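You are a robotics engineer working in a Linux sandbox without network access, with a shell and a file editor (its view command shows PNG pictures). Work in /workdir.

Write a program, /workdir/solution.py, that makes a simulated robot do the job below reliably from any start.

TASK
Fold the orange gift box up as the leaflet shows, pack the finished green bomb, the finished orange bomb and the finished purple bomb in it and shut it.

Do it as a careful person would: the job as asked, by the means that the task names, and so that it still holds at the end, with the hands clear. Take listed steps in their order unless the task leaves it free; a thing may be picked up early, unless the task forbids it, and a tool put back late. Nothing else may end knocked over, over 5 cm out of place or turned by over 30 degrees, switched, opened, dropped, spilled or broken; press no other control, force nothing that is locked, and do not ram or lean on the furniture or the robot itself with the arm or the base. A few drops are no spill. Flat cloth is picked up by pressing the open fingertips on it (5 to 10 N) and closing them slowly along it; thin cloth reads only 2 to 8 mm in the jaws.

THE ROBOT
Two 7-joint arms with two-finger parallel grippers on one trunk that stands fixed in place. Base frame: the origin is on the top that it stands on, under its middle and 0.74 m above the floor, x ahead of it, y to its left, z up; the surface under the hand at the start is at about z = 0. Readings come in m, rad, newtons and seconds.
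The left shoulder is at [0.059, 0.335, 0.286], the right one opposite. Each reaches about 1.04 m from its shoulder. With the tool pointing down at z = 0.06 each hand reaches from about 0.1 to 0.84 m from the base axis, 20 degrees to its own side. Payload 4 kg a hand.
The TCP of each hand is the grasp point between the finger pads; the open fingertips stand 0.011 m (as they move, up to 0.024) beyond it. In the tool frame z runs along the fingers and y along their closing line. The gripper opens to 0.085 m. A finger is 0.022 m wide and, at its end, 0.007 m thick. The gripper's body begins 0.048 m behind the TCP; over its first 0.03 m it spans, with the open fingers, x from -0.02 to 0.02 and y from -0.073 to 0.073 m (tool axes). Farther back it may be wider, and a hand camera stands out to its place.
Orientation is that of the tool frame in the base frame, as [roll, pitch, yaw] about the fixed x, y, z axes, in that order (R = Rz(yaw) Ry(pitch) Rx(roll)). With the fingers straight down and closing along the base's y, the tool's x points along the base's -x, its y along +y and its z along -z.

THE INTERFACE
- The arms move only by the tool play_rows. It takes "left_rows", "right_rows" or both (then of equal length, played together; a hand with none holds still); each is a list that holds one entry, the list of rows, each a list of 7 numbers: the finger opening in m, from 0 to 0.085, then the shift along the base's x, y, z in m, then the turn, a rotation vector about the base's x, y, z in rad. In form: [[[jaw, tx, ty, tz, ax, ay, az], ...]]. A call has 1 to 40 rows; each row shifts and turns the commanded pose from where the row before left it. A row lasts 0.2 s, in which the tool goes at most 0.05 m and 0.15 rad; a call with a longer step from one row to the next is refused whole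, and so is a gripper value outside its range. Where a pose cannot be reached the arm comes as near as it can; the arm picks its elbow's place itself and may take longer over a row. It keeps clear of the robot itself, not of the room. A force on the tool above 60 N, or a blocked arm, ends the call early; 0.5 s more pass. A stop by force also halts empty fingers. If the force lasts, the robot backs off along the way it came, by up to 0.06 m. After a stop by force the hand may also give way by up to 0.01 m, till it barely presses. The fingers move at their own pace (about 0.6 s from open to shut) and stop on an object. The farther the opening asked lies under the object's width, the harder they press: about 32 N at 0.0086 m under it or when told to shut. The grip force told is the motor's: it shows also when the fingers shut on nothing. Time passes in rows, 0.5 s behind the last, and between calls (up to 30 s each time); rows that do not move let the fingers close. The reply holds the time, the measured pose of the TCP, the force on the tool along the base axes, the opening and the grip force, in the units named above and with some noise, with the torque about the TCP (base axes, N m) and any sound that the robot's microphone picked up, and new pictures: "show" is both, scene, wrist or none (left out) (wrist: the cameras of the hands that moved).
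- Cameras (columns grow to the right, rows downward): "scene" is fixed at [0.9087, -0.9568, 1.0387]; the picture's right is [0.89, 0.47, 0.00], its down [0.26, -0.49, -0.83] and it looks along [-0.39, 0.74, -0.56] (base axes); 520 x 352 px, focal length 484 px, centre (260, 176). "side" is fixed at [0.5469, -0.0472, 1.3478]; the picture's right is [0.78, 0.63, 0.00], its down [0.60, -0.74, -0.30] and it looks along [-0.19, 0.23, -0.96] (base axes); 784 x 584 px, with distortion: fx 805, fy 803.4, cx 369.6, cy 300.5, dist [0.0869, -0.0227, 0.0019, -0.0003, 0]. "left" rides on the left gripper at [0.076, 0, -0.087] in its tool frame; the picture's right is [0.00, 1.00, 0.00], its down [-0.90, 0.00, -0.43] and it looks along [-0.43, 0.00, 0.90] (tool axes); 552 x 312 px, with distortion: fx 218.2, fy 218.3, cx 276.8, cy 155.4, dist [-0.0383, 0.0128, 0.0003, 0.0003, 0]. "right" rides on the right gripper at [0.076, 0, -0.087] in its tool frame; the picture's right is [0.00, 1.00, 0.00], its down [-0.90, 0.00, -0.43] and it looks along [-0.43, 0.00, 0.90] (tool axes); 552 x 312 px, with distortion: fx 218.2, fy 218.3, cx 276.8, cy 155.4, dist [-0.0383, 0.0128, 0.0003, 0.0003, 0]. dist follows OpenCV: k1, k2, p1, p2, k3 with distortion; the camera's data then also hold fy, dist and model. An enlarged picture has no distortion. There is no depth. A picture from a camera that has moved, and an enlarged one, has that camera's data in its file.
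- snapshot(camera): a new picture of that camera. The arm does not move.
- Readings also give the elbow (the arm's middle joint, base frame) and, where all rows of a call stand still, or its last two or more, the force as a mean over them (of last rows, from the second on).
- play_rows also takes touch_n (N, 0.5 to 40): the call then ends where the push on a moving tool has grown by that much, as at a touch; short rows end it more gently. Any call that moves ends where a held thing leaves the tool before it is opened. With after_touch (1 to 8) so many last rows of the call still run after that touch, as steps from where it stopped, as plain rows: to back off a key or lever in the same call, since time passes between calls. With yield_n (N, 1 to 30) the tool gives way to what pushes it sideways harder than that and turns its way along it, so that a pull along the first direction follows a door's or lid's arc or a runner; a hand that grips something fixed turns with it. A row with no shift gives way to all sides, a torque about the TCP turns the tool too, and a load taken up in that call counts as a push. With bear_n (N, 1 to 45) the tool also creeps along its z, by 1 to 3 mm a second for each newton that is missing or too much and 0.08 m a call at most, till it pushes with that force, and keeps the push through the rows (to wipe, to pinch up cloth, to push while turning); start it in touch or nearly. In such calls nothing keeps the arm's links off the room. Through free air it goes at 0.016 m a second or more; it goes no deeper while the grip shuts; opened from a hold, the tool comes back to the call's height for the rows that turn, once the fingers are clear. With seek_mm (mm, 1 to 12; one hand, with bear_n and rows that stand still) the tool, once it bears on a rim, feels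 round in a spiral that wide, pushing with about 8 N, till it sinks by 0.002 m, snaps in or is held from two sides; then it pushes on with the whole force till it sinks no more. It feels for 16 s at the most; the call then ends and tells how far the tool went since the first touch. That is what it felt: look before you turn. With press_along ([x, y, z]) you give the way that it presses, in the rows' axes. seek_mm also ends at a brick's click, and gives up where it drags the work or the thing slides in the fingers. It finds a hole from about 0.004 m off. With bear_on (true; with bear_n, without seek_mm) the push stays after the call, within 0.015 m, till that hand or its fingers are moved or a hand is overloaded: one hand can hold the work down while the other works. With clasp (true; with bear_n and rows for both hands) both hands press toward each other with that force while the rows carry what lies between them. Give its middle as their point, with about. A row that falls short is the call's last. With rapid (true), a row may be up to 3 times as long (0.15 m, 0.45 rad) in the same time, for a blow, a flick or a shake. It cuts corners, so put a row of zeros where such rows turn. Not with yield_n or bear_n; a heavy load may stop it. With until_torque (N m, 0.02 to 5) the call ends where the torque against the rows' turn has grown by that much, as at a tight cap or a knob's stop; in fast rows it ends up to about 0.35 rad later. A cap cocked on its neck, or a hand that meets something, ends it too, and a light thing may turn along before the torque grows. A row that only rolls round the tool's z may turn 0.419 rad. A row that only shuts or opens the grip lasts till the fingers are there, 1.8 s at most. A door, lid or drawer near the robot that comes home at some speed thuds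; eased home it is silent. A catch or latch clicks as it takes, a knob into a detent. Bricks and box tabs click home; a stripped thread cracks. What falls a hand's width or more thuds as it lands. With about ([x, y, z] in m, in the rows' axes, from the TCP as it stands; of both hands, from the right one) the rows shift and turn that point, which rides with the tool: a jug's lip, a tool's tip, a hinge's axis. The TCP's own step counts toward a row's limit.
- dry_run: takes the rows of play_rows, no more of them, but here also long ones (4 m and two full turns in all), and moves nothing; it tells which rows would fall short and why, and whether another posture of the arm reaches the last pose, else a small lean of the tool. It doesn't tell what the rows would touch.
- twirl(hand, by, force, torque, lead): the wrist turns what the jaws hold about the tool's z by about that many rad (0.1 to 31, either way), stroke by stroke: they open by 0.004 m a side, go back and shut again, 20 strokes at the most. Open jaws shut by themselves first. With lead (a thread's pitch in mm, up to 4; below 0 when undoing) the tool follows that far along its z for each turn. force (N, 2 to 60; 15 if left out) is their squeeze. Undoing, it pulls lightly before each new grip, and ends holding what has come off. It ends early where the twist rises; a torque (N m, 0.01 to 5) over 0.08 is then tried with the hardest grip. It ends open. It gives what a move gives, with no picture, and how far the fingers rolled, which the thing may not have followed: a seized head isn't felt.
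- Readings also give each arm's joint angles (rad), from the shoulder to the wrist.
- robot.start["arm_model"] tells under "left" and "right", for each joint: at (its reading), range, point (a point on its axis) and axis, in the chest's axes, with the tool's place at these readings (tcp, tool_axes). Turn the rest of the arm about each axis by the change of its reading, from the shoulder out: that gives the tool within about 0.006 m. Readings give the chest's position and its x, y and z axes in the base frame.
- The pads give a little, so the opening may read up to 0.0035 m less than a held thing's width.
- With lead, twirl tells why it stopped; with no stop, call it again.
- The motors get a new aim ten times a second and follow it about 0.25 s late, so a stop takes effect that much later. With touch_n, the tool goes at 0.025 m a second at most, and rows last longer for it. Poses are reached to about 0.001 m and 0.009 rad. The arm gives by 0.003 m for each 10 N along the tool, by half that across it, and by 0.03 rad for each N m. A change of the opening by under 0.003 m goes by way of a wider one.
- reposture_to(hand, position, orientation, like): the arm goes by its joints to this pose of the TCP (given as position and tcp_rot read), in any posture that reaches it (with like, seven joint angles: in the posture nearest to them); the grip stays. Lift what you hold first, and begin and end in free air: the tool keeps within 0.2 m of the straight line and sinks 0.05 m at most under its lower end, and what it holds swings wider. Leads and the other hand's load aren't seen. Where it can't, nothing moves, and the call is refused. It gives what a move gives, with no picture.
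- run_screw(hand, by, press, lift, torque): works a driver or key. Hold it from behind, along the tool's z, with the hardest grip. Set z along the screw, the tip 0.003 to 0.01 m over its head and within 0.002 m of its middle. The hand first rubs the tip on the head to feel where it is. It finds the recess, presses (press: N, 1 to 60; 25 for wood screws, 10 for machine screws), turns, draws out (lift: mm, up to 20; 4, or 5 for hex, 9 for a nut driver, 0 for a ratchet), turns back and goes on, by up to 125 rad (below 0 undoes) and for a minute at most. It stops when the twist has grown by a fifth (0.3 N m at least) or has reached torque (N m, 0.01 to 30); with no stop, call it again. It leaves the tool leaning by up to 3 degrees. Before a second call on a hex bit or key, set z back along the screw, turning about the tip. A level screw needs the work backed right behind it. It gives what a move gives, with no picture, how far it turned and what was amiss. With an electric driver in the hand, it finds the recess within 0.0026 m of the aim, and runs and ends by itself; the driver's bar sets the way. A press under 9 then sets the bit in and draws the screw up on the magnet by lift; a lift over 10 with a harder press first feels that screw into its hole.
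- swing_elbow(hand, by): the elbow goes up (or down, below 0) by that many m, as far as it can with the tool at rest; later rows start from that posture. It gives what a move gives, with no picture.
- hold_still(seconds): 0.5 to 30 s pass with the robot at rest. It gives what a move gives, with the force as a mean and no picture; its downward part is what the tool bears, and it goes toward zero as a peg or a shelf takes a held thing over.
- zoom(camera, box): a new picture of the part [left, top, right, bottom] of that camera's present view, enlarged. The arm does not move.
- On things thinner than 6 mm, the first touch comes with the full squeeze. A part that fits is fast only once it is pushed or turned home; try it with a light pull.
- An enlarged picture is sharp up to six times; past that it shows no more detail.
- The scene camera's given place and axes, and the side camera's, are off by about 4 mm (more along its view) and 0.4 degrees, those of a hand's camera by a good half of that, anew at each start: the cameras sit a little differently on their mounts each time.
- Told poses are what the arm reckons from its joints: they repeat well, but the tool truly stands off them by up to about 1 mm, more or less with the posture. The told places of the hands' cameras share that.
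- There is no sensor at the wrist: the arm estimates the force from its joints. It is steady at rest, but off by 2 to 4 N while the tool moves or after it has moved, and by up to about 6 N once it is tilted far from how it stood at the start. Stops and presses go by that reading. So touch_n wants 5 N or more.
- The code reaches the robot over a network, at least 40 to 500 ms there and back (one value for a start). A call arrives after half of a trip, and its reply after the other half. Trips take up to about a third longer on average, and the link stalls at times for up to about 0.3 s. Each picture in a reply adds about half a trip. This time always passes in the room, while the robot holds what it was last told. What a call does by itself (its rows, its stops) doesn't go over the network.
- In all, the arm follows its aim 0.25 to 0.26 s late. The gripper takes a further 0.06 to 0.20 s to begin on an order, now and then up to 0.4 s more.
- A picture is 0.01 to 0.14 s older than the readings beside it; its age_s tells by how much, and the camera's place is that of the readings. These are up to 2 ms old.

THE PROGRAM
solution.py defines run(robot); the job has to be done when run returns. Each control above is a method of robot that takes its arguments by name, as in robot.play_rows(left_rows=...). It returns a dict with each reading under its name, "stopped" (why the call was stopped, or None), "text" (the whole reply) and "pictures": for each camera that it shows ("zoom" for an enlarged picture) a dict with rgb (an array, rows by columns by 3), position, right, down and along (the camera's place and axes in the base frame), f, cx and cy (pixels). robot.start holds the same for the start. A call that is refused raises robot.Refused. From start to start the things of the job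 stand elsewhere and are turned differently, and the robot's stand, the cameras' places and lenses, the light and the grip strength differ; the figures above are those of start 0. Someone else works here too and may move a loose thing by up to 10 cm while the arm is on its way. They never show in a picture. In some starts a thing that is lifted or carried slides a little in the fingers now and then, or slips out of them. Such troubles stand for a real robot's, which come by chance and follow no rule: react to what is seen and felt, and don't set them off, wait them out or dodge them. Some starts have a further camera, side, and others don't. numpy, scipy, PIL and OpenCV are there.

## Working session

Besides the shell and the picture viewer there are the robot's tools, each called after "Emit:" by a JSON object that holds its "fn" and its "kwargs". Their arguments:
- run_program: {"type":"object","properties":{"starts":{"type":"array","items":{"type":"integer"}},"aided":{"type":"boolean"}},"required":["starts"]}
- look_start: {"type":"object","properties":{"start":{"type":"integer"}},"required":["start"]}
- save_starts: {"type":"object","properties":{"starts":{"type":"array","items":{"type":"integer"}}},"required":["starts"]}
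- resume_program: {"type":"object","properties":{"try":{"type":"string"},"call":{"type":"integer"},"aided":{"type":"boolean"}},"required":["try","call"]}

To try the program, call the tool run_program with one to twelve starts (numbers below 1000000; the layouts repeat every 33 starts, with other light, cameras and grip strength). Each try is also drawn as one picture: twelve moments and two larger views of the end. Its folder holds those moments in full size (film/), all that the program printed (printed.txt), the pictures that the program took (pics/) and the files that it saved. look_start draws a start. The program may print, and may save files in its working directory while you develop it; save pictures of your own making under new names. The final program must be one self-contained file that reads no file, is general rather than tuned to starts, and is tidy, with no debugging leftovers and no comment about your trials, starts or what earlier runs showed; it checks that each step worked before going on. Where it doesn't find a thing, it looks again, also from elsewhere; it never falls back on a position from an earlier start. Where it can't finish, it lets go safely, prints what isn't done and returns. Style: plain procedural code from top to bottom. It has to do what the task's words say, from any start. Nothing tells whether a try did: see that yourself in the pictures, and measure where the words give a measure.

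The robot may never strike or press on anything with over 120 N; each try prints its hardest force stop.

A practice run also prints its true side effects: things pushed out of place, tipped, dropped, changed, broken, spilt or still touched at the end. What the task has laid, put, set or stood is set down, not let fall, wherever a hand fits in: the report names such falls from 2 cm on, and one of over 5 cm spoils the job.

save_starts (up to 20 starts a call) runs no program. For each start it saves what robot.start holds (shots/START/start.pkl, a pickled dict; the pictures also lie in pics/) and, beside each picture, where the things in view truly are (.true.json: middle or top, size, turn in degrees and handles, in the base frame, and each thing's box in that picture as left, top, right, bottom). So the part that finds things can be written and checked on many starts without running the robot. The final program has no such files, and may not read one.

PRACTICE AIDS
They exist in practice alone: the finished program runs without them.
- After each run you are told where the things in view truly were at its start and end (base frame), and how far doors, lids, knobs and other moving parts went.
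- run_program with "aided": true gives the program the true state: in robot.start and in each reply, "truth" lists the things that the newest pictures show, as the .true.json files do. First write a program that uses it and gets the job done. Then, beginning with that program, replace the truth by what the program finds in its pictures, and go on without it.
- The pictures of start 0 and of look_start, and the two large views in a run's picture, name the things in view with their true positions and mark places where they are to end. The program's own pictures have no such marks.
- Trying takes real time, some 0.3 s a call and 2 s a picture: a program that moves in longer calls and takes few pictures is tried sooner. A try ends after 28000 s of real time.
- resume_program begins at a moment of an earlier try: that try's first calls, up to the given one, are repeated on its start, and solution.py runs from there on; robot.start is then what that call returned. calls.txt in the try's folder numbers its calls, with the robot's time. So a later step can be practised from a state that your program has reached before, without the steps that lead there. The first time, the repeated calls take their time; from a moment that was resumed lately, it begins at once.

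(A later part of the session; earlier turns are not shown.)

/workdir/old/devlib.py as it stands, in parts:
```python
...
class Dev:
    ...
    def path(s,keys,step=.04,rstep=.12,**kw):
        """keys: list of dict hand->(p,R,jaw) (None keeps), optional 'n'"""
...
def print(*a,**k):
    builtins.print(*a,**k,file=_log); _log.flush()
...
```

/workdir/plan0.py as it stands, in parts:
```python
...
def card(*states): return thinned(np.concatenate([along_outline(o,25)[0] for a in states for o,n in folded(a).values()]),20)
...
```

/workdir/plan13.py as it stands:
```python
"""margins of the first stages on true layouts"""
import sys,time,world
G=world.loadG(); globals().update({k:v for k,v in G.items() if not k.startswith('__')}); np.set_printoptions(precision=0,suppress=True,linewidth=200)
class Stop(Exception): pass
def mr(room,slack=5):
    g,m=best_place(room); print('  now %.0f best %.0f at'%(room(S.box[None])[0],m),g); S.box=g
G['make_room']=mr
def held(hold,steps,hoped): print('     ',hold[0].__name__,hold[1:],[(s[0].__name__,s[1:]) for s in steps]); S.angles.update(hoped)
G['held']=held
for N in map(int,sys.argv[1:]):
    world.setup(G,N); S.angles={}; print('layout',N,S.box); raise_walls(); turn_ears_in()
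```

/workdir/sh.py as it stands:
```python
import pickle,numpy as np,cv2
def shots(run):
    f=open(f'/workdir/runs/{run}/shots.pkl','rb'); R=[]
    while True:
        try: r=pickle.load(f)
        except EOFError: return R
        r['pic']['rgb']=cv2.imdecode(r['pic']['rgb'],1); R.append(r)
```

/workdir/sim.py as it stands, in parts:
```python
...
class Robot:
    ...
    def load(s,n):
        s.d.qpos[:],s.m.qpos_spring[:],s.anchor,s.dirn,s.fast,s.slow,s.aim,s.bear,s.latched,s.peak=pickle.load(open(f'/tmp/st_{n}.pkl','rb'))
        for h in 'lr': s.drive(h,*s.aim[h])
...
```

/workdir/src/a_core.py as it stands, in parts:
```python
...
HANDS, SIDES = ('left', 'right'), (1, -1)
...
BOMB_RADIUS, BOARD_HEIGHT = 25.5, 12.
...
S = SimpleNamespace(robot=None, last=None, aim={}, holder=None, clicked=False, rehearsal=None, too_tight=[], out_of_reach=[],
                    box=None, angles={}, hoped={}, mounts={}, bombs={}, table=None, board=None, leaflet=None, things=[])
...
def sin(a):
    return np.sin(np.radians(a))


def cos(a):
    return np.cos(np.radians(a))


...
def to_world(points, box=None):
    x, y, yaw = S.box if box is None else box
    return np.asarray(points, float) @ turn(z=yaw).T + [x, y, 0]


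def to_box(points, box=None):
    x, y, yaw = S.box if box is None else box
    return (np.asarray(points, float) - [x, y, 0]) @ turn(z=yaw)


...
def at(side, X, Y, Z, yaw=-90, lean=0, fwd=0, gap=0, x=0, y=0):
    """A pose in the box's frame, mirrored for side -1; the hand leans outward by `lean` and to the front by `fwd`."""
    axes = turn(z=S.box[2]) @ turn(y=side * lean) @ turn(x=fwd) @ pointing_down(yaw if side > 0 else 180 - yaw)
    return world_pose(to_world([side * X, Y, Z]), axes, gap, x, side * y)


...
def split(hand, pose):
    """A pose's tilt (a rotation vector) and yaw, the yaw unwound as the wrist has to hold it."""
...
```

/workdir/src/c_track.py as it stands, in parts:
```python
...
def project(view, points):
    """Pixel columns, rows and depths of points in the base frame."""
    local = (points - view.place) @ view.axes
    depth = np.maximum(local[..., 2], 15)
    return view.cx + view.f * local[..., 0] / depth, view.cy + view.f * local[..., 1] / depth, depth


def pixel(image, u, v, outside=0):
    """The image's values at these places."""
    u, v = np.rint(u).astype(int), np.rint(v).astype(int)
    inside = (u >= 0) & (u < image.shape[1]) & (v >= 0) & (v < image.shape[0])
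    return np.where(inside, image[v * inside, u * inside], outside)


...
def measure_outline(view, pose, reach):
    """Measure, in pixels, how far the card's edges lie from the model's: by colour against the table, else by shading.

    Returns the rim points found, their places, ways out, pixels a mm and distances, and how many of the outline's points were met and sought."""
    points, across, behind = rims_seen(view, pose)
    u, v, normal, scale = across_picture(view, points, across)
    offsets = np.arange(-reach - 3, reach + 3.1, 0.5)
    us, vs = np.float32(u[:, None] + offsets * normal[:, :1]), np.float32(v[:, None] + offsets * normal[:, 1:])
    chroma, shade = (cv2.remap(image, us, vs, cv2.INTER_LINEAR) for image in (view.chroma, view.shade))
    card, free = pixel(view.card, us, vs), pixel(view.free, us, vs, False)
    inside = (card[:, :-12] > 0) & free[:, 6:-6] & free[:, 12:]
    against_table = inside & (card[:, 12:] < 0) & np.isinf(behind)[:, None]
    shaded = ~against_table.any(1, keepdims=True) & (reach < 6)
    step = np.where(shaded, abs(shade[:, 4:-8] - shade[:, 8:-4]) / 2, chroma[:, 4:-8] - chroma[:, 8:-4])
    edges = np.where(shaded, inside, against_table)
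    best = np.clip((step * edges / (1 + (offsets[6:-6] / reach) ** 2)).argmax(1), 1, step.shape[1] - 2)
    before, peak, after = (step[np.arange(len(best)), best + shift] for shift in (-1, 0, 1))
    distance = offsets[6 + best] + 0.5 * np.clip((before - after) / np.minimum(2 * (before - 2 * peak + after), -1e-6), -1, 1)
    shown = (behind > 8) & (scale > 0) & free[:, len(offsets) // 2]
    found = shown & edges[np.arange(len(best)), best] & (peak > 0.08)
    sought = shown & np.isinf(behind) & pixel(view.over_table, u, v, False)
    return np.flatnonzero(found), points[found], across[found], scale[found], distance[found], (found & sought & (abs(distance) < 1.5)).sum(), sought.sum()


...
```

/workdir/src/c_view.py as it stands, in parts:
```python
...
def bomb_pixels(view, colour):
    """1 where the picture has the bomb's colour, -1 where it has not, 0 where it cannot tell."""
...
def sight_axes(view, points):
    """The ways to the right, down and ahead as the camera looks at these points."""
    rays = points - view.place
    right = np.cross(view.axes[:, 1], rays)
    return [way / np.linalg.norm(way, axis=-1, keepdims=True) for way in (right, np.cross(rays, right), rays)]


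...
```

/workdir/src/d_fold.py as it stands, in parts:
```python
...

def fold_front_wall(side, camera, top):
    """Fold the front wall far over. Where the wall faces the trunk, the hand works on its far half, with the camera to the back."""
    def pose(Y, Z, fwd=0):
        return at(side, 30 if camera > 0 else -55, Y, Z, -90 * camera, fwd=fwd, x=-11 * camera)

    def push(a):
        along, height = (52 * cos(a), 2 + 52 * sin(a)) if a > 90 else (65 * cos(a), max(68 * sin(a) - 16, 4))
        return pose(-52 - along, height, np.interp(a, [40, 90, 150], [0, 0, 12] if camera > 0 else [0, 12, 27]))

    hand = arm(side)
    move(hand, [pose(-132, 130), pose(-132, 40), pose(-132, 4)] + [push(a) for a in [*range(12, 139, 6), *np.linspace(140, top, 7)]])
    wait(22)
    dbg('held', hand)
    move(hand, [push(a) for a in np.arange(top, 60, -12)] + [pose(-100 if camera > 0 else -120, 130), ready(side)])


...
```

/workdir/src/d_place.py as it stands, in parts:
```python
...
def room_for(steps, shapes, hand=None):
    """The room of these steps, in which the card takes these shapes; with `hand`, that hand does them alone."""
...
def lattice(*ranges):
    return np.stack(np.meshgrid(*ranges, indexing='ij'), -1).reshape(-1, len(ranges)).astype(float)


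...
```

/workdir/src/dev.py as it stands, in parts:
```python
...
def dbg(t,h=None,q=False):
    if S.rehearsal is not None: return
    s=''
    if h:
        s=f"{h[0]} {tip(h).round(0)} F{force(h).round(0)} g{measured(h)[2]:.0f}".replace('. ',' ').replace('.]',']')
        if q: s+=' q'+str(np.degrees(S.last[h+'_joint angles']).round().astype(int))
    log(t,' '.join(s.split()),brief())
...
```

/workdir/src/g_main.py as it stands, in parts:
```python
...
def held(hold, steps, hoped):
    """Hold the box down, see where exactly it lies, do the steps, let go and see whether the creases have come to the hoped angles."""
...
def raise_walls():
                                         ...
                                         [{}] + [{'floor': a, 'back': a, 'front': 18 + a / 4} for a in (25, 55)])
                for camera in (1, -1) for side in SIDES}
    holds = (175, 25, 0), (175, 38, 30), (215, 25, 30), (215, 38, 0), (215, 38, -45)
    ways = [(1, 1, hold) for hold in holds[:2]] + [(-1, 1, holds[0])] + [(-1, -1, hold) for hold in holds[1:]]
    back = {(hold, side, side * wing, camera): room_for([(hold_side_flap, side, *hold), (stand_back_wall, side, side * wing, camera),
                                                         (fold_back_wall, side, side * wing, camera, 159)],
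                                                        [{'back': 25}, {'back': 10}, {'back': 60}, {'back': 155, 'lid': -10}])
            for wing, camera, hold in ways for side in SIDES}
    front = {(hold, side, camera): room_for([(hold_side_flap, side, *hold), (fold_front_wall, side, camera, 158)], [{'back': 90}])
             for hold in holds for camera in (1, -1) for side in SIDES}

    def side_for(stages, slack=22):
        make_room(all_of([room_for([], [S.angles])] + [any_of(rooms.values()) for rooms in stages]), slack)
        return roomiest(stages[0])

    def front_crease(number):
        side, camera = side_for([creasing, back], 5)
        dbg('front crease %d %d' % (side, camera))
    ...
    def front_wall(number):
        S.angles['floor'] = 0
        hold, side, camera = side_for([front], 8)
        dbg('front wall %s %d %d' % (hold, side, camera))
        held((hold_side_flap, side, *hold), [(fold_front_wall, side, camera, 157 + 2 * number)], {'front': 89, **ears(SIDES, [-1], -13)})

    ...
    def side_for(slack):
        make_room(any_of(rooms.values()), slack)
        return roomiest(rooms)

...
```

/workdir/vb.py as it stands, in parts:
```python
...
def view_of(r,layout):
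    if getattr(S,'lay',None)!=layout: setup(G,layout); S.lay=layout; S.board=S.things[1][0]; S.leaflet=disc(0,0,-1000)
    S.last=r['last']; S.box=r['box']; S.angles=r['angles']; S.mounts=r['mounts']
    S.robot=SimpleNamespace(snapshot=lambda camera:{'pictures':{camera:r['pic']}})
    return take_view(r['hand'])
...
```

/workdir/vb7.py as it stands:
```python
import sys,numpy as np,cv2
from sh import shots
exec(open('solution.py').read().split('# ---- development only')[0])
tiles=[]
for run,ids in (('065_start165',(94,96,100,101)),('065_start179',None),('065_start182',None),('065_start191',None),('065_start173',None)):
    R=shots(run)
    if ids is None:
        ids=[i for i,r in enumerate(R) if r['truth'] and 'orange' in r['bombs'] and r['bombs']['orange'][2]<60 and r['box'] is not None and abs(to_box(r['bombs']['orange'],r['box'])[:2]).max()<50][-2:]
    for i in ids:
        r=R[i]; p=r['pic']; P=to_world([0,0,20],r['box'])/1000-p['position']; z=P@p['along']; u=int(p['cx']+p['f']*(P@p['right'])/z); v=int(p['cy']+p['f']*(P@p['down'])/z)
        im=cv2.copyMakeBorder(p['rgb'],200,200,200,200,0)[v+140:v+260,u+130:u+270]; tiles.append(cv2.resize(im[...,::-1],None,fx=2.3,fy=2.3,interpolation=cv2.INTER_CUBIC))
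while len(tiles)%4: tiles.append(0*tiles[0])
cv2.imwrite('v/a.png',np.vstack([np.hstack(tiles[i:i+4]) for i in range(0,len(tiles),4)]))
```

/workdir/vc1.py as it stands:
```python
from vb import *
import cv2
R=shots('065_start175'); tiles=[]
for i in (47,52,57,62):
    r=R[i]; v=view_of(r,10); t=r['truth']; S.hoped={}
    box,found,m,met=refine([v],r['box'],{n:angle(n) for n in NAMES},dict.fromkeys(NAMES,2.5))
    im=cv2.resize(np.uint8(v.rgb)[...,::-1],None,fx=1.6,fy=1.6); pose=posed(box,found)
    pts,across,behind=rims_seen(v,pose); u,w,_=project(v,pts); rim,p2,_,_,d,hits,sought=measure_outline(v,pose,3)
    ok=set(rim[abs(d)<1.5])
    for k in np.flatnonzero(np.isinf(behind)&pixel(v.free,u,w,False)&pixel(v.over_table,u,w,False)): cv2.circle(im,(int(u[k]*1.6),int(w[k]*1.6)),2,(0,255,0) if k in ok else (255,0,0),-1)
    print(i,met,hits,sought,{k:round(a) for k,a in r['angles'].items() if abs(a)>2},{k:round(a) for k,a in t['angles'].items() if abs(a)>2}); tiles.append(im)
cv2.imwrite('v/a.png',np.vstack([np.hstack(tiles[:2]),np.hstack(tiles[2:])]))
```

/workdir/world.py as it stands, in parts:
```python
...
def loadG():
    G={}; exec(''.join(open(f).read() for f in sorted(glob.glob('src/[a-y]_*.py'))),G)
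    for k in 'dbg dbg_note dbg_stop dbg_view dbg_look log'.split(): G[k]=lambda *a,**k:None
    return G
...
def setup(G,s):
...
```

View /workdir/v/a.png

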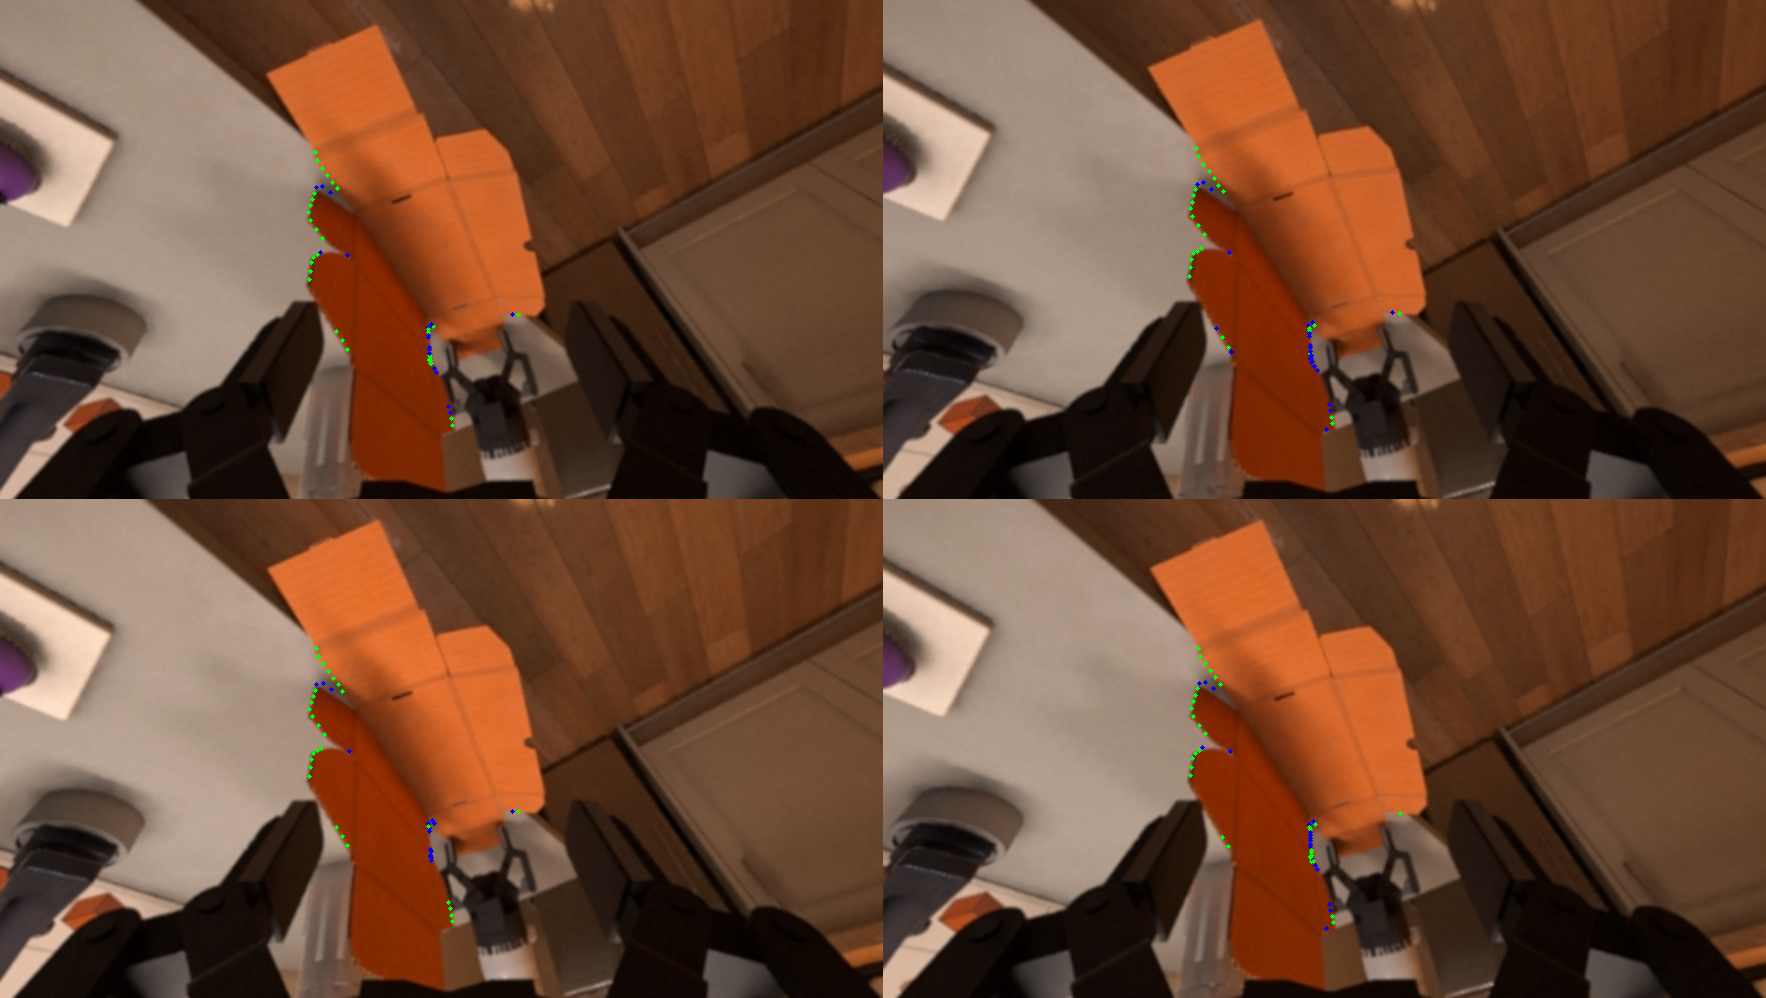

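```bash
cd /workdir && python3 - <<'E'
def sub(f,a,b):
    s=open(f).read(); assert s.count(a)==1,(f,a); open(f,'w').write(s.replace(a,b))
sub('src/c_track.py',"""    sought = shown & np.isinf(behind) & pixel(view.over_table, u, v, False)
    return np.flatnonzero(found), points[found], across[found], scale[found], distance[found], (found & sought & (abs(distance) < 1.5)).sum(), sought.sum()""",
"""    met = found & (abs(distance) < 1.5)
    sought = (shown & np.isinf(behind)) * np.where(pixel(view.over_table, u, v, False), 1, 0.4 * met)
    return np.flatnonzero(found), points[found], across[found], scale[found], distance[found], sought @ met, sought.sum()""")
sub('src/d_fold.py','''def fold_front_wall(side, camera, top):
    """Fold the front wall far over. Where the wall faces the trunk, the hand works on its far half, with the camera to the back."""
    def pose(Y, Z, fwd=0):
        return at(side, 30 if camera > 0 else -55, Y, Z, -90 * camera, fwd=fwd, x=-11 * camera)''',
'''def fold_front_wall(side, camera, lean, top):
    """Fold the front wall far over. Where the wall faces the trunk, the hand works on its far half, with the camera to the back."""
    def pose(Y, Z, fwd=0):
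        return at(side, 30 if camera > 0 else -55, Y, Z, -90 * camera, lean, fwd, x=-11 * camera)''')
sub('src/g_main.py',"""    front = {(hold, side, camera): room_for([(hold_side_flap, side, *hold), (fold_front_wall, side, camera, 158)], [{'back': 90}])
             for hold in holds for camera in (1, -1) for side in SIDES}""",
"""    front = {(hold, side, *way): room_for([(hold_side_flap, side, *hold), (fold_front_wall, side, *way, 158)], [{'back': 90}])
             for hold in holds for way in ((1, 0), (-1, 0), (1, 18)) for side in SIDES}""")
sub('src/g_main.py',"""        hold, side, camera = side_for([front], 8)
        dbg('front wall %s %d %d' % (hold, side, camera))
        held((hold_side_flap, side, *hold), [(fold_front_wall, side, camera, 157 + 2 * number)],""",
"""        hold, side, *way = side_for([front], 8)
        dbg('front wall %s %d %s' % (hold, side, way))
        held((hold_side_flap, side, *hold), [(fold_front_wall, side, *way, 157 + 2 * number)],""")
E
./mk.sh watch.py; python3 vc1.py | cut -c1-60; (python3 plan13.py 10 22 14 25 > /tmp/a.txt 2>&1 & python3 plan13.py 31 26 30 18 > /tmp/b.txt 2>&1; wait); cat /tmp/a.txt /tmp/b.txt | grep -v "hold_floor" | cut -c1-170; python3 vb7.py
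```

```text
47 0.7803617571059432 60.4 77.39999999999999 {'front': 22, '
52 0.6874999999999999 55.39999999999999 81.4 {'front': 21, '
57 0.776536312849162 54.599999999999994 70.6 {'front': 21, '
62 0.7738693467336684 59.4 78.4 {'front': 22, 'back': 88, 'l
layout 10 [ 182. -135.  119.]
  now -83 best 24 at [ 352. -217.   70.]
      hold_back_wall (-1,) [('crease_front_wall', (-1, 1, 6.0))]
  now 24 best 24 at [ 352. -217.   70.]
      hold_back_wall (-1,) [('crease_back_wall', (-1, 1))]
  now 24 best 24 at [ 352. -217.   70.]
      hold_side_flap (1, 175, 38, 30) [('stand_back_wall', (1, 1, 1)), ('fold_back_wall', (1, 1, 1, 158))]
  now -10 best 26 at [ 318. -217.   90.]
      hold_side_flap (1, 175, 38, 30) [('fold_front_wall', (1, 1, 0, 157))]
  now 19 best 24 at [ 322. -208.   90.]
  now -74 best 24 at [ 330. -254.   78.]
layout 22 [ 247. -147.  120.]
  now -54 best 24 at [ 350. -217.   69.]
      hold_back_wall (-1,) [('crease_front_wall', (-1, 1, 6.0))]
  now 24 best 24 at [ 350. -217.   69.]
      hold_back_wall (-1,) [('crease_back_wall', (-1, 1))]
  now 24 best 24 at [ 350. -217.   69.]
      hold_side_flap (1, 175, 38, 30) [('stand_back_wall', (1, 1, 1)), ('fold_back_wall', (1, 1, 1, 158))]
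  now -14 best 26 at [ 312. -217.   90.]
      hold_side_flap (1, 175, 38, 30) [('fold_front_wall', (1, 1, 0, 157))]
  now 18 best 25 at [ 318. -202.   90.]
  now -81 best 24 at [ 325. -240.   76.]
layout 14 [ 204. -101.   58.]
  now -28 best 12 at [ 285. -214.   52.]
      hold_back_wall (-1,) [('crease_front_wall', (-1, 1, 6.0))]
  now 12 best 12 at [ 285. -214.   52.]
      hold_back_wall (-1,) [('crease_back_wall', (-1, 1))]
  now 12 best 12 at [ 285. -214.   52.]
      hold_side_flap (-1, 215, 25, 30) [('stand_back_wall', (-1, 1, -1)), ('fold_back_wall', (-1, 1, -1, 158))]
  now -14 best 26 at [ 265. -180.   90.]
      hold_side_flap (-1, 175, 25, 0) [('fold_front_wall', (-1, 1, 0, 157))]
  now 16 best 24 at [ 280. -166.   90.]
  now -123 best 25 at [230. 177.  78.]
layout 25 [168. -54.  68.]
  now -42 best 15 at [ 290. -220.   56.]
      hold_back_wall (-1,) [('crease_front_wall', (-1, 1, 6.0))]
  now 15 best 15 at [ 290. -220.   56.]
      hold_back_wall (-1,) [('crease_back_wall', (-1, 1))]
  now 15 best 15 at [ 290. -217.   56.]
      hold_side_flap (-1, 215, 25, 30) [('stand_back_wall', (-1, 1, -1)), ('fold_back_wall', (-1, 1, -1, 158))]
  now -25 best 26 at [ 265. -172.   89.]
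      hold_side_flap (-1, 175, 25, 0) [('fold_front_wall', (-1, 1, 0, 157))]
  now 14 best 24 at [ 272. -166.   92.]
  now -133 best 24 at [205. 260.  66.]
layout 31 [252. -91.  78.]
  now -40 best 24 at [ 350. -217.   69.]
      hold_back_wall (-1,) [('crease_front_wall', (-1, 1, 6.0))]
  now 24 best 24 at [ 350. -217.   69.]
      hold_back_wall (-1,) [('crease_back_wall', (-1, 1))]
  now 24 best 24 at [ 350. -217.   69.]
      hold_side_flap (1, 175, 38, 30) [('stand_back_wall', (1, 1, 1)), ('fold_back_wall', (1, 1, 1, 158))]
  now -14 best 26 at [ 312. -217.   90.]
      hold_side_flap (1, 175, 38, 30) [('fold_front_wall', (1, 1, 0, 157))]
  now 18 best 25 at [ 318. -202.   90.]
  now -81 best 24 at [ 325. -205.   75.]
layout 26 [ 182.  -82. -151.]
  now -46 best 25 at [378. -34.  95.]
      hold_back_wall (-1,) [('crease_front_wall', (-1, 1, 6.0))]
  now 25 best 25 at [378. -34.  95.]
      hold_back_wall (-1,) [('crease_back_wall', (-1, 1))]
  now 25 best 25 at [378. -34.  95.]
      hold_side_flap (-1, 175, 38, 30) [('stand_back_wall', (-1, 1, -1)), ('fold_back_wall', (-1, 1, -1, 158))]
  now 14 best 26 at [365. -35.  91.]
      hold_side_flap (-1, 175, 38, 30) [('fold_front_wall', (-1, 1, 0, 157))]
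  now -21 best 24 at [370. -62.  95.]
  now -86 best 24 at [378. -91.  80.]
layout 30 [141.  80. -81.]
  now -32 best 15 at [298. 206. 118.]
      hold_back_wall (1,) [('crease_front_wall', (1, -1, 6.0))]
  now 15 best 15 at [298. 206. 118.]
      hold_back_wall (1,) [('crease_back_wall', (1, -1))]
  now 15 best 15 at [298. 206. 118.]
      hold_side_flap (1, 215, 38, -45) [('stand_back_wall', (1, -1, -1)), ('fold_back_wall', (1, -1, -1, 158))]
  now -2 best 25 at [250. 198.  90.]
      hold_side_flap (-1, 175, 38, 30) [('fold_front_wall', (-1, -1, 0, 157))]
  now 6 best 24 at [250. 222.  76.]
  now -100 best 20 at [260. 360.  85.]
layout 18 [138.  99. -89.]
  now -40 best 26 at [415. 349.  95.]
      hold_back_wall (1,) [('crease_front_wall', (1, 1, 6.0))]
  now 26 best 26 at [415. 349.  95.]
      hold_back_wall (1,) [('crease_back_wall', (1, 1))]
  now 26 best 26 at [415. 349.  95.]
      hold_side_flap (-1, 175, 25, 0) [('stand_back_wall', (-1, -1, 1)), ('fold_back_wall', (-1, -1, 1, 158))]
  now 3 best 24 at [415. 348.  91.]
      hold_side_flap (1, 175, 25, 0) [('fold_front_wall', (1, 1, 0, 157))]
  now -132 best 25 at [312. 268.  78.]
  now -42 best 25 at [275. 366.  88.]
```

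View /workdir/v/a.png

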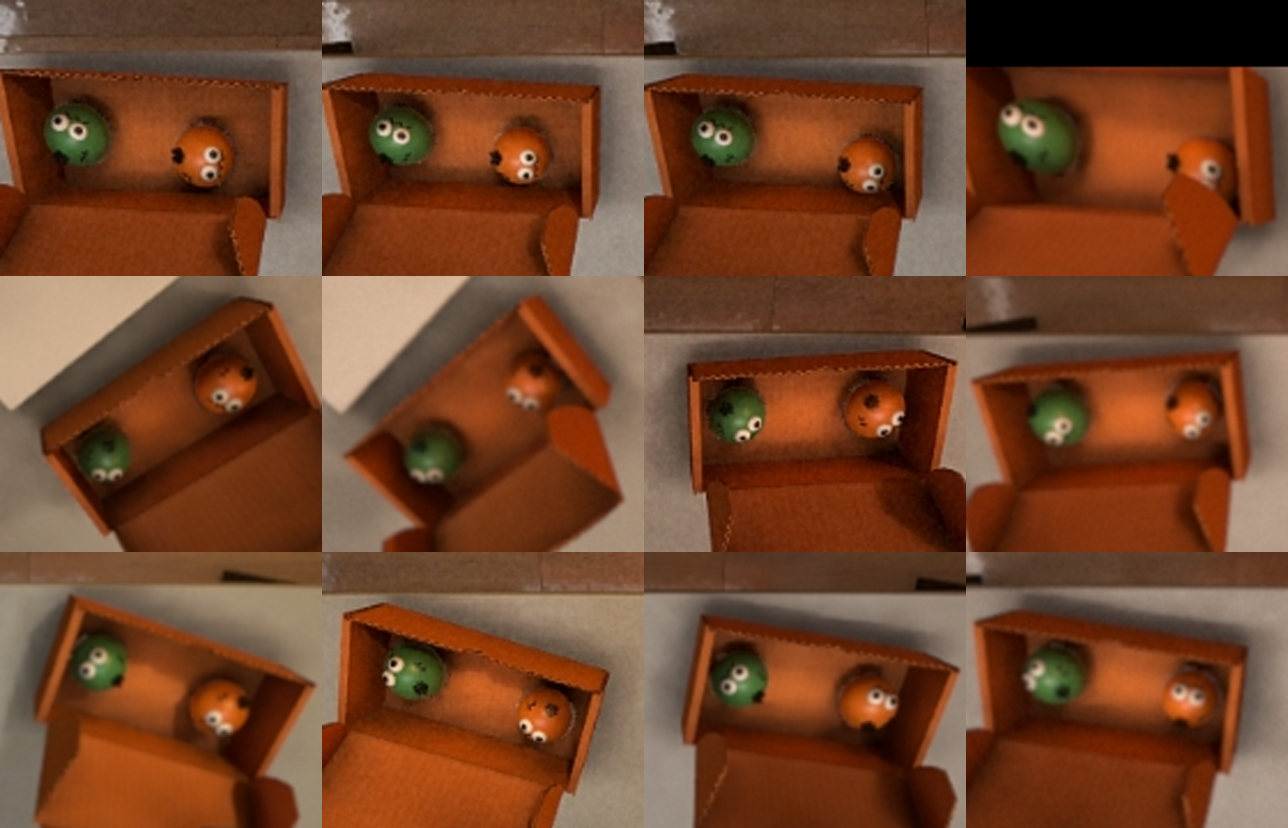

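```bash
cd /workdir && cat > vb8.py <<'E'
from vb import *
import glob,pickle,os
def feats(views):
    centres=to_world(lattice(range(-76,77,2),range(-26,27,2),[BOMB_RADIUS+2])); shares=np.array([.3,.6,.8,.92,1.08,1.2]); out=[]
    ring=BOMB_RADIUS*shares[:,None,None]*np.array([[cos(a),sin(a)] for a in range(0,360,12)])
    for view in views:
        right,down,_=sight_axes(view,centres); pts=centres[:,None,None]+ring[...,:1]*right[:,None,None]+ring[...,1:]*down[:,None,None]
        u,v,_=project(view,pts); red,green,blue=np.moveaxis(view.colour,-1,0)
        out.append(dict(shade=pixel(view.shade,u,v),card=pixel(view.card,u,v),free=pixel(view.free,u,v,False),gr=pixel(green/red,u,v),white=pixel((blue>.62*red)&(red>.55)&(red>.95*green)&(green>.9*blue),u,v,False),
           other=pixel(np.maximum(bomb_pixels(view,'green'),bomb_pixels(view,'purple'))>0,u,v,False)))
    return centres,out
D=[]
for d in sorted(glob.glob('runs/06[45]_*')):
    run=d[5:]; R=shots(run); lay=int(run.split('start')[1])%33
    for i,r in enumerate(R[:-1]):
        t=r['truth']; n=R[i+1]
        if t and r['hand']=='left' and n['hand']=='right' and r['last']['clock']==n['last']['clock'] and r['last']['left_position'][2]>.37 and 'orange' in t['bombs'] and r['box'] is not None and t['angles'].get('tuck',0)>30 and t['angles'].get('lid',0)<0:
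            b=to_box(t['bombs']['orange'],t['box']); inside=abs(b[0])<95 and abs(b[1])<45 and b[2]<60
            vs=[view_of(r,lay),view_of(n,lay)]; c,f=feats(vs); D.append((run,i,inside,t['bombs']['orange'],b,c,f))
pickle.dump(D,open('/tmp/or.pkl','wb')); print(len(D),sum(d[2] for d in D))
E
python3 vb8.py & cat > pl15.py <<'E'
import world
G=world.loadG(); globals().update({k:v for k,v in G.items() if not k.startswith('__')}); np.set_printoptions(precision=0,suppress=True,linewidth=200)
world.setup(G,10); S.angles={'back':90}; B=np.array([[357,-221,70.],[352,-217,70],[360,-210,66]])
for side in SIDES:
  for hold in (175, 25, 0), (175, 38, 30), (215, 25, 30), (215, 38, 0), (215, 38, -45): print(side,hold,room_for([(hold_side_flap,side,*hold)],[{'back':90}])(B))
  for lean in (0,10,18,25,32): print(side,'lean',lean,room_for([(fold_front_wall,side,1,lean,158)],[{'back':90}])(B),room_for([(hold_side_flap,side,175,25,0),(fold_front_wall,side,1,lean,158)],[{'back':90}])(B),room_for([(hold_side_flap,side,175,38,30),(fold_front_wall,side,1,lean,158)],[{'back':90}])(B))
E
python3 pl15.py; wait
```

```text
1 (175, 25, 0) [-14. -10. -18.]
1 (175, 38, 30) [-14. -10. -18.]
1 (215, 25, 30) [-14. -10. -18.]
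1 (215, 38, 0) [-14. -10. -18.]
1 (215, 38, -45) [-64. -69. -97.]
1 lean 0 [-24. -18. -24.] [-24. -18. -24.] [-24. -18. -24.]
1 lean 10 [-14. -10. -18.] [-14. -10. -18.] [-14. -10. -18.]
1 lean 18 [-14. -10. -18.] [-14. -10. -18.] [-14. -10. -18.]
1 lean 25 [-14. -10. -18.] [-14. -10. -18.] [-14. -10. -18.]
1 lean 32 [-14. -10. -18.] [-14. -10. -18.] [-14. -10. -18.]
-1 (175, 25, 0) [-81. -77. -97.]
-1 (175, 38, 30) [-69. -65. -81.]
-1 (215, 25, 30) [-85. -77. -97.]
-1 (215, 38, 0) [ -97.  -89. -113.]
-1 (215, 38, -45) [ -97.  -93. -117.]
-1 lean 0 [-14. -10. -18.] [-81. -77. -97.] [-69. -65. -81.]
-1 lean 10 [-14. -10. -18.] [-81. -77. -97.] [-69. -65. -81.]
-1 lean 18 [-14. -10. -18.] [-81. -77. -97.] [-69. -65. -81.]
-1 lean 25 [-14. -10. -18.] [-81. -77. -97.] [-69. -65. -81.]
-1 lean 32 [-14. -10. -18.] [-81. -77. -97.] [-69. -65. -81.]bash: 16903 Killed                     python3 vb8.py
```

```bash
cd /workdir && python3 - <<'E'
def sub(f,a,b):
    s=open(f).read(); assert s.count(a)==1,(f,a); open(f,'w').write(s.replace(a,b))
sub('src/g_main.py',"(fold_front_wall, side, *way, 158)], [{'back': 90}])","(fold_front_wall, side, *way, 158)], [{}, {'back': 90}])")
sub('src/g_main.py',"((1, 0), (-1, 0), (1, 18))","((1, 0), (-1, 0), (1, 14))")
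E
cat > vb8.py <<'E'
from vb import *
import glob,pickle,os
D=[]
for d in sorted(glob.glob('runs/06[145]_*')):
    run=d[5:]
    if not os.path.exists(d+'/shots.pkl'): continue
    R=shots(run); lay=int(run.split('start')[1])%33; k=0
    for i,r in enumerate(R[:-1]):
        t=r['truth']; n=R[i+1]
        if t and r['hand']=='left' and n['hand']=='right' and r['last']['clock']==n['last']['clock'] and r['last']['left_position'][2]>.37 and 'orange' in t['bombs'] and r['box'] is not None and t['angles'].get('tuck',0)>30 and t['angles'].get('lid',0)<0:
            b=to_box(t['bombs']['orange'],t['box']); inside=abs(b[0])<95 and abs(b[1])<45 and b[2]<60
            if not inside and k>0: continue
            k+=not inside
            vs=[view_of(r,lay),view_of(n,lay)]
            for v in vs: v.rgb=v.evidence=v.over_table=v.chroma=None; v.colour=np.float16(v.colour); v.shade=np.float32(v.shade); v.card=np.int8(v.card)
            D.append((run,i,inside,t['bombs']['orange'],b,r['box'],vs))
pickle.dump(D,open('/tmp/or.pkl','wb')); print(len(D),sum(d[2] for d in D))
E
python3 vb8.py; cat > vb9.py <<'E'
from vb import *
import pickle
D=pickle.load(open('/tmp/or.pkl','rb'))
shares=np.array([.3,.6,.8,.92,1.08,1.2]); ring=BOMB_RADIUS*shares[:,None,None]*np.array([[cos(a),sin(a)] for a in range(0,360,12)])
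F=[]
for run,i,inside,tb,b,box,vs in D:
    S.box=box; centres=to_world(lattice(range(-76,77,2),range(-26,27,2),[BOMB_RADIUS+2])); f=0
    for view in vs:
        view.colour=np.float32(view.colour); red,green,blue=np.moveaxis(view.colour,-1,0)
        right,down,_=sight_axes(view,centres); u,v,_=project(view,centres[:,None,None]+ring[...,:1]*right[:,None,None]+ring[...,1:]*down[:,None,None])
        s=pixel(view.shade,u,v); card=pixel(view.card,u,v)>0; oth=pixel(np.maximum(bomb_pixels(view,'green'),bomb_pixels(view,'purple'))>0,u,v,False); white=pixel((blue>.6*red)&(red>.5),u,v,False)&~oth
        gr=pixel(green/red,u,v); both=card[:,3]&card[:,4]
        f=f+np.c_[(np.clip(abs(s[:,3]-s[:,4]),0,.25)*both).mean(1),(np.clip(s[:,1]-s[:,3],-.2,.25)*card[:,1]*card[:,3]).mean(1),(np.clip(s[:,2]-s[:,4],-.2,.3)*card[:,2]*card[:,4]).mean(1),
            np.minimum(white[:,:3].mean((1,2)),.1),white[:,4:].mean((1,2)),oth[:,:4].mean((1,2)),(np.clip(gr[:,2]-gr[:,4],-.05,.05)*card[:,2]*card[:,4]).mean(1),(np.clip(abs(s[:,4]-s[:,5]),0,.25)*card[:,4]*card[:,5]).mean(1)]/2
    F.append((run,i,inside,np.linalg.norm((centres-tb)[:,:2],axis=1),f,b))
pickle.dump(F,open('/tmp/orf.pkl','wb'))
E
python3 vb9.py; cat > vb10.py <<'E'
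import pickle,numpy as np
from scipy import optimize,special
np.set_printoptions(precision=2,suppress=True,linewidth=200)
F=pickle.load(open('/tmp/orf.pkl','rb')); P=[f for f in F if f[2]]
def loss(w): return sum(special.logsumexp(f[4]@w)-special.logsumexp(f[4]@w-(f[3]/3)**2/2) for f in P)/len(P)+1e-5*w@w
w=optimize.minimize(loss,np.zeros(8)).x; print(w)
def rep(w):
    e=np.array([f[3][(f[4]@w).argmax()] for f in P]); print('err',np.sort(e).round()); print('pos',np.sort([(f[4]@w).max() for f in P])); print('neg',np.sort([(f[4]@w).max() for f in F if not f[2]]))
rep(w/100)
for w in ([1,0,1,2,-1,-1,0,0],[1,1,1,2,-1,-1,0,0],[0,0,1,2,-1,-1,0,0]): print(w); rep(np.array(w))
E
python3 vb10.py
```

```text
219 193
[  60.71   43.09   34.92   28.93  -17.28   -2.31 -102.34    3.6 ]
err [ 0.  0.  0.  0.  0.  0.  0.  0.  0.  0.  0.  0.  0.  0.  0.  0.  0.  0.  0.  0.  0.  1.  1.  1.  1.  1.  1.  1.  1.  1.  1.  1.  1.  1.  1.  1.  1.  1.  1.  1.  1.  1.  1.  1.  1.  1.  1.  1.  1.
  1.  1.  1.  1.  1.  1.  1.  1.  1.  2.  2.  2.  2.  2.  2.  2.  2.  2.  2.  2.  2.  2.  2.  2.  2.  2.  2.  2.  2.  2.  2.  2.  2.  2.  2.  2.  2.  2.  2.  2.  2.  2.  2.  2.  2.  2.  2.  2.  2.
  2.  2.  2.  2.  2.  2.  2.  2.  2.  2.  2.  2.  2.  2.  2.  2.  2.  2.  2.  2.  2.  2.  2.  2.  3.  3.  3.  3.  3.  3.  3.  3.  3.  3.  3.  3.  3.  3.  3.  3.  3.  3.  3.  3.  3.  3.  3.  3.  3.
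  3.  3.  3.  3.  3.  3.  3.  3.  3.  3.  3.  3.  3.  3.  3.  3.  3.  4.  4.  4.  4.  4.  4.  4.  4.  4.  4.  4.  4.  5.  5.  5.  5.  5.  5.  5.  5.  5.  5.  5.  5.  5.  6.  6. 26. 26.]
pos [0.07 0.07 0.13 0.14 0.15 0.15 0.16 0.16 0.17 0.17 0.17 0.17 0.17 0.17 0.17 0.17 0.17 0.17 0.17 0.17 0.17 0.17 0.17 0.17 0.17 0.17 0.18 0.18 0.18 0.18 0.18 0.18 0.18 0.18 0.18 0.18 0.18 0.19 0.19
 0.19 0.19 0.19 0.19 0.19 0.19 0.19 0.19 0.19 0.19 0.19 0.19 0.19 0.2  0.2  0.2  0.21 0.21 0.21 0.21 0.21 0.21 0.21 0.21 0.21 0.22 0.22 0.22 0.22 0.22 0.23 0.23 0.23 0.23 0.23 0.23 0.23 0.23 0.23
 0.23 0.23 0.23 0.23 0.24 0.24 0.24 0.24 0.24 0.24 0.24 0.24 0.24 0.24 0.24 0.24 0.25 0.25 0.25 0.25 0.25 0.25 0.25 0.25 0.25 0.25 0.25 0.25 0.26 0.26 0.26 0.26 0.26 0.26 0.26 0.26 0.26 0.26 0.26
 0.26 0.26 0.26 0.26 0.26 0.26 0.26 0.26 0.27 0.27 0.27 0.27 0.27 0.27 0.27 0.27 0.27 0.27 0.27 0.28 0.28 0.28 0.28 0.28 0.28 0.28 0.28 0.28 0.28 0.28 0.28 0.28 0.28 0.28 0.28 0.29 0.29 0.29 0.29
 0.29 0.29 0.29 0.29 0.29 0.29 0.29 0.29 0.29 0.29 0.29 0.29 0.29 0.29 0.3  0.3  0.3  0.3  0.3  0.3  0.3  0.3  0.3  0.3  0.31 0.31 0.31 0.31 0.31 0.31 0.31 0.33 0.33 0.33 0.34 0.34 0.34]
neg [0.08 0.1  0.1  0.1  0.1  0.11 0.11 0.11 0.11 0.11 0.12 0.12 0.12 0.12 0.12 0.12 0.12 0.12 0.12 0.12 0.13 0.13 0.13 0.14 0.14 0.14]
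[1, 0, 1, 2, -1, -1, 0, 0]
err [ 0.  0.  0.  0.  0.  0.  0.  1.  1.  1.  1.  1.  1.  1.  1.  1.  1.  1.  1.  1.  1.  1.  1.  1.  1.  1.  1.  1.  2.  2.  2.  2.  2.  2.  2.  2.  2.  2.  2.  2.  2.  2.  2.  2.  2.  2.  2.  2.  2.
  2.  2.  2.  2.  2.  2.  2.  2.  3.  3.  3.  3.  3.  3.  3.  3.  3.  3.  3.  3.  3.  3.  3.  3.  3.  3.  3.  3.  3.  3.  3.  3.  3.  3.  3.  3.  3.  3.  3.  3.  3.  3.  3.  3.  4.  4.  4.  4.  4.
  4.  4.  4.  4.  4.  4.  4.  4.  4.  4.  4.  4.  4.  4.  4.  4.  4.  4.  4.  4.  4.  4.  4.  4.  4.  4.  4.  4.  4.  4.  4.  5.  5.  5.  5.  5.  5.  5.  5.  5.  5.  5.  5.  5.  5.  5.  5.  5.  5.
  5.  5.  5.  5.  5.  5.  5.  5.  5.  5.  5.  5.  5.  5.  5.  6.  6.  6.  6.  6.  6.  6.  6.  6.  6.  6.  6.  6.  6.  6.  6.  6.  7.  7.  7.  7.  7.  7.  7.  7.  8.  8.  8. 15. 27. 27.]
pos [0.21 0.21 0.28 0.29 0.29 0.29 0.33 0.36 0.37 0.37 0.37 0.37 0.37 0.37 0.37 0.37 0.37 0.38 0.38 0.38 0.38 0.38 0.39 0.39 0.39 0.39 0.39 0.39 0.39 0.39 0.39 0.39 0.39 0.39 0.39 0.4  0.4  0.4  0.4
 0.4  0.4  0.4  0.4  0.4  0.4  0.4  0.4  0.4  0.41 0.41 0.41 0.41 0.41 0.41 0.41 0.41 0.41 0.41 0.41 0.41 0.41 0.41 0.41 0.41 0.41 0.41 0.41 0.41 0.41 0.42 0.42 0.42 0.42 0.42 0.42 0.42 0.42 0.42
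 0.42 0.42 0.42 0.42 0.42 0.42 0.43 0.43 0.43 0.43 0.44 0.44 0.44 0.44 0.45 0.45 0.45 0.45 0.46 0.48 0.49 0.49 0.49 0.5  0.5  0.5  0.51 0.51 0.51 0.51 0.51 0.51 0.51 0.52 0.52 0.52 0.52 0.52 0.52
 0.52 0.52 0.52 0.52 0.52 0.53 0.53 0.53 0.53 0.53 0.53 0.54 0.54 0.54 0.54 0.54 0.54 0.54 0.54 0.55 0.55 0.55 0.55 0.55 0.55 0.55 0.56 0.56 0.56 0.56 0.57 0.57 0.57 0.57 0.57 0.57 0.57 0.57 0.57
 0.57 0.57 0.57 0.57 0.58 0.58 0.58 0.58 0.58 0.59 0.59 0.59 0.59 0.59 0.59 0.59 0.59 0.59 0.59 0.59 0.59 0.59 0.6  0.6  0.6  0.6  0.61 0.61 0.62 0.62 0.63 0.63 0.64 0.64 0.65 0.66 0.66]
neg [0.13 0.17 0.17 0.17 0.18 0.18 0.18 0.18 0.19 0.19 0.19 0.19 0.19 0.19 0.19 0.2  0.2  0.2  0.2  0.2  0.21 0.21 0.22 0.22 0.22 0.23]
[1, 1, 1, 2, -1, -1, 0, 0]
err [ 0.  0.  0.  0.  0.  0.  0.  0.  0.  0.  0.  0.  0.  0.  1.  1.  1.  1.  1.  1.  1.  1.  1.  1.  1.  1.  1.  1.  1.  1.  1.  1.  1.  1.  2.  2.  2.  2.  2.  2.  2.  2.  2.  2.  2.  2.  2.  2.  2.
  2.  2.  2.  2.  2.  2.  2.  2.  2.  2.  2.  2.  2.  2.  2.  2.  2.  2.  2.  2.  2.  2.  2.  2.  2.  2.  2.  2.  2.  2.  2.  2.  3.  3.  3.  3.  3.  3.  3.  3.  3.  3.  3.  3.  3.  3.  3.  3.  3.
  3.  3.  3.  3.  3.  3.  3.  3.  3.  3.  3.  3.  3.  3.  3.  3.  3.  4.  4.  4.  4.  4.  4.  4.  4.  4.  4.  4.  4.  4.  4.  4.  4.  4.  4.  4.  4.  4.  4.  4.  4.  4.  4.  4.  4.  4.  4.  4.  4.
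  4.  4.  5.  5.  5.  5.  5.  5.  5.  5.  5.  5.  5.  5.  5.  5.  5.  5.  5.  5.  5.  5.  5.  5.  5.  5.  5.  5.  5.  5.  5.  6.  6.  6.  6.  6.  7.  7.  7.  8. 11. 12. 13. 14. 26. 26.]
pos [0.24 0.24 0.36 0.38 0.38 0.38 0.4  0.46 0.47 0.47 0.47 0.47 0.48 0.48 0.48 0.48 0.48 0.48 0.48 0.48 0.48 0.48 0.48 0.48 0.48 0.48 0.48 0.48 0.48 0.48 0.48 0.48 0.48 0.48 0.48 0.49 0.49 0.49 0.49
 0.49 0.49 0.49 0.49 0.49 0.49 0.49 0.49 0.49 0.49 0.49 0.49 0.49 0.49 0.5  0.5  0.5  0.5  0.5  0.51 0.51 0.51 0.51 0.52 0.52 0.52 0.52 0.52 0.53 0.54 0.54 0.55 0.55 0.56 0.56 0.56 0.56 0.56 0.56
 0.56 0.57 0.57 0.57 0.58 0.58 0.58 0.58 0.58 0.59 0.59 0.59 0.59 0.59 0.6  0.6  0.61 0.62 0.62 0.62 0.62 0.63 0.63 0.64 0.64 0.64 0.65 0.65 0.65 0.65 0.65 0.65 0.65 0.66 0.66 0.66 0.66 0.66 0.66
 0.66 0.66 0.66 0.67 0.67 0.67 0.67 0.67 0.67 0.68 0.68 0.68 0.69 0.69 0.69 0.69 0.7  0.7  0.7  0.7  0.7  0.7  0.7  0.71 0.71 0.71 0.71 0.71 0.72 0.72 0.72 0.72 0.72 0.72 0.72 0.72 0.73 0.73 0.73
 0.74 0.74 0.74 0.74 0.74 0.75 0.75 0.75 0.75 0.75 0.75 0.75 0.75 0.75 0.76 0.76 0.76 0.76 0.76 0.76 0.77 0.77 0.78 0.78 0.78 0.78 0.78 0.79 0.79 0.8  0.8  0.83 0.84 0.84 0.86 0.87 0.87]
neg [0.2  0.23 0.25 0.25 0.26 0.26 0.27 0.28 0.28 0.28 0.29 0.29 0.29 0.29 0.29 0.3  0.3  0.3  0.3  0.31 0.32 0.32 0.32 0.33 0.34 0.35]
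[0, 0, 1, 2, -1, -1, 0, 0]
err [  0.   0.   0.   0.   0.   0.   0.   0.   0.   1.   1.   1.   1.   1.   1.   1.   1.   1.   1.   1.   1.   1.   2.   2.   2.   2.   2.   2.   2.   2.   2.   2.   2.   2.   2.   2.   2.   2.   2.
   2.   2.   2.   2.   2.   2.   2.   2.   2.   2.   2.   2.   2.   2.   2.   3.   3.   3.   3.   3.   3.   3.   3.   3.   3.   3.   3.   3.   3.   3.   3.   3.   3.   3.   3.   3.   3.   3.   3.
   3.   3.   3.   3.   3.   3.   4.   4.   4.   4.   4.   4.   4.   4.   4.   4.   4.   4.   4.   4.   4.   4.   4.   4.   4.   4.   4.   4.   4.   4.   4.   4.   4.   4.   4.   4.   4.   4.   4.
   4.   4.   4.   4.   5.   5.   5.   5.   5.   5.   5.   5.   5.   5.   5.   5.   5.   5.   5.   5.   5.   5.   5.   5.   5.   5.   5.   5.   5.   5.   5.   5.   5.   5.   6.   6.   6.   6.   6.
   6.   6.   6.   6.   6.   6.   6.   6.   7.   7.   7.   7.   7.   7.   7.   7.   7.   7.   8.   8.   8.  10.  12.  20.  20.  20.  20.  21.  21.  21.  21.  21.  21.  22.  27.  27. 102.]
pos [0.16 0.16 0.2  0.2  0.21 0.21 0.25 0.26 0.26 0.26 0.26 0.27 0.27 0.28 0.28 0.28 0.28 0.28 0.28 0.28 0.28 0.28 0.28 0.28 0.28 0.28 0.28 0.28 0.28 0.28 0.28 0.28 0.29 0.29 0.29 0.29 0.29 0.29 0.29
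 0.29 0.29 0.29 0.29 0.29 0.29 0.29 0.29 0.29 0.29 0.29 0.29 0.3  0.3  0.3  0.3  0.3  0.3  0.3  0.3  0.3  0.3  0.3  0.3  0.31 0.31 0.31 0.31 0.31 0.31 0.31 0.31 0.31 0.31 0.31 0.31 0.31 0.31 0.31
 0.31 0.31 0.31 0.32 0.32 0.32 0.32 0.32 0.32 0.32 0.32 0.32 0.32 0.34 0.34 0.34 0.34 0.35 0.35 0.35 0.35 0.35 0.35 0.35 0.35 0.36 0.36 0.36 0.36 0.36 0.36 0.36 0.36 0.36 0.36 0.37 0.37 0.37 0.37
 0.37 0.37 0.37 0.37 0.37 0.37 0.38 0.38 0.38 0.38 0.38 0.38 0.39 0.39 0.39 0.39 0.39 0.39 0.39 0.39 0.39 0.39 0.39 0.39 0.4  0.4  0.4  0.4  0.4  0.4  0.41 0.41 0.41 0.41 0.41 0.41 0.41 0.41 0.41
 0.41 0.41 0.41 0.41 0.41 0.41 0.41 0.41 0.42 0.42 0.42 0.42 0.42 0.42 0.42 0.42 0.42 0.42 0.42 0.42 0.42 0.42 0.43 0.43 0.43 0.43 0.43 0.43 0.43 0.44 0.44 0.45 0.45 0.46 0.47 0.47 0.47]
neg [0.08 0.1  0.1  0.11 0.11 0.11 0.11 0.11 0.11 0.12 0.12 0.12 0.12 0.12 0.12 0.12 0.12 0.12 0.12 0.13 0.13 0.13 0.13 0.13 0.14 0.14]
```

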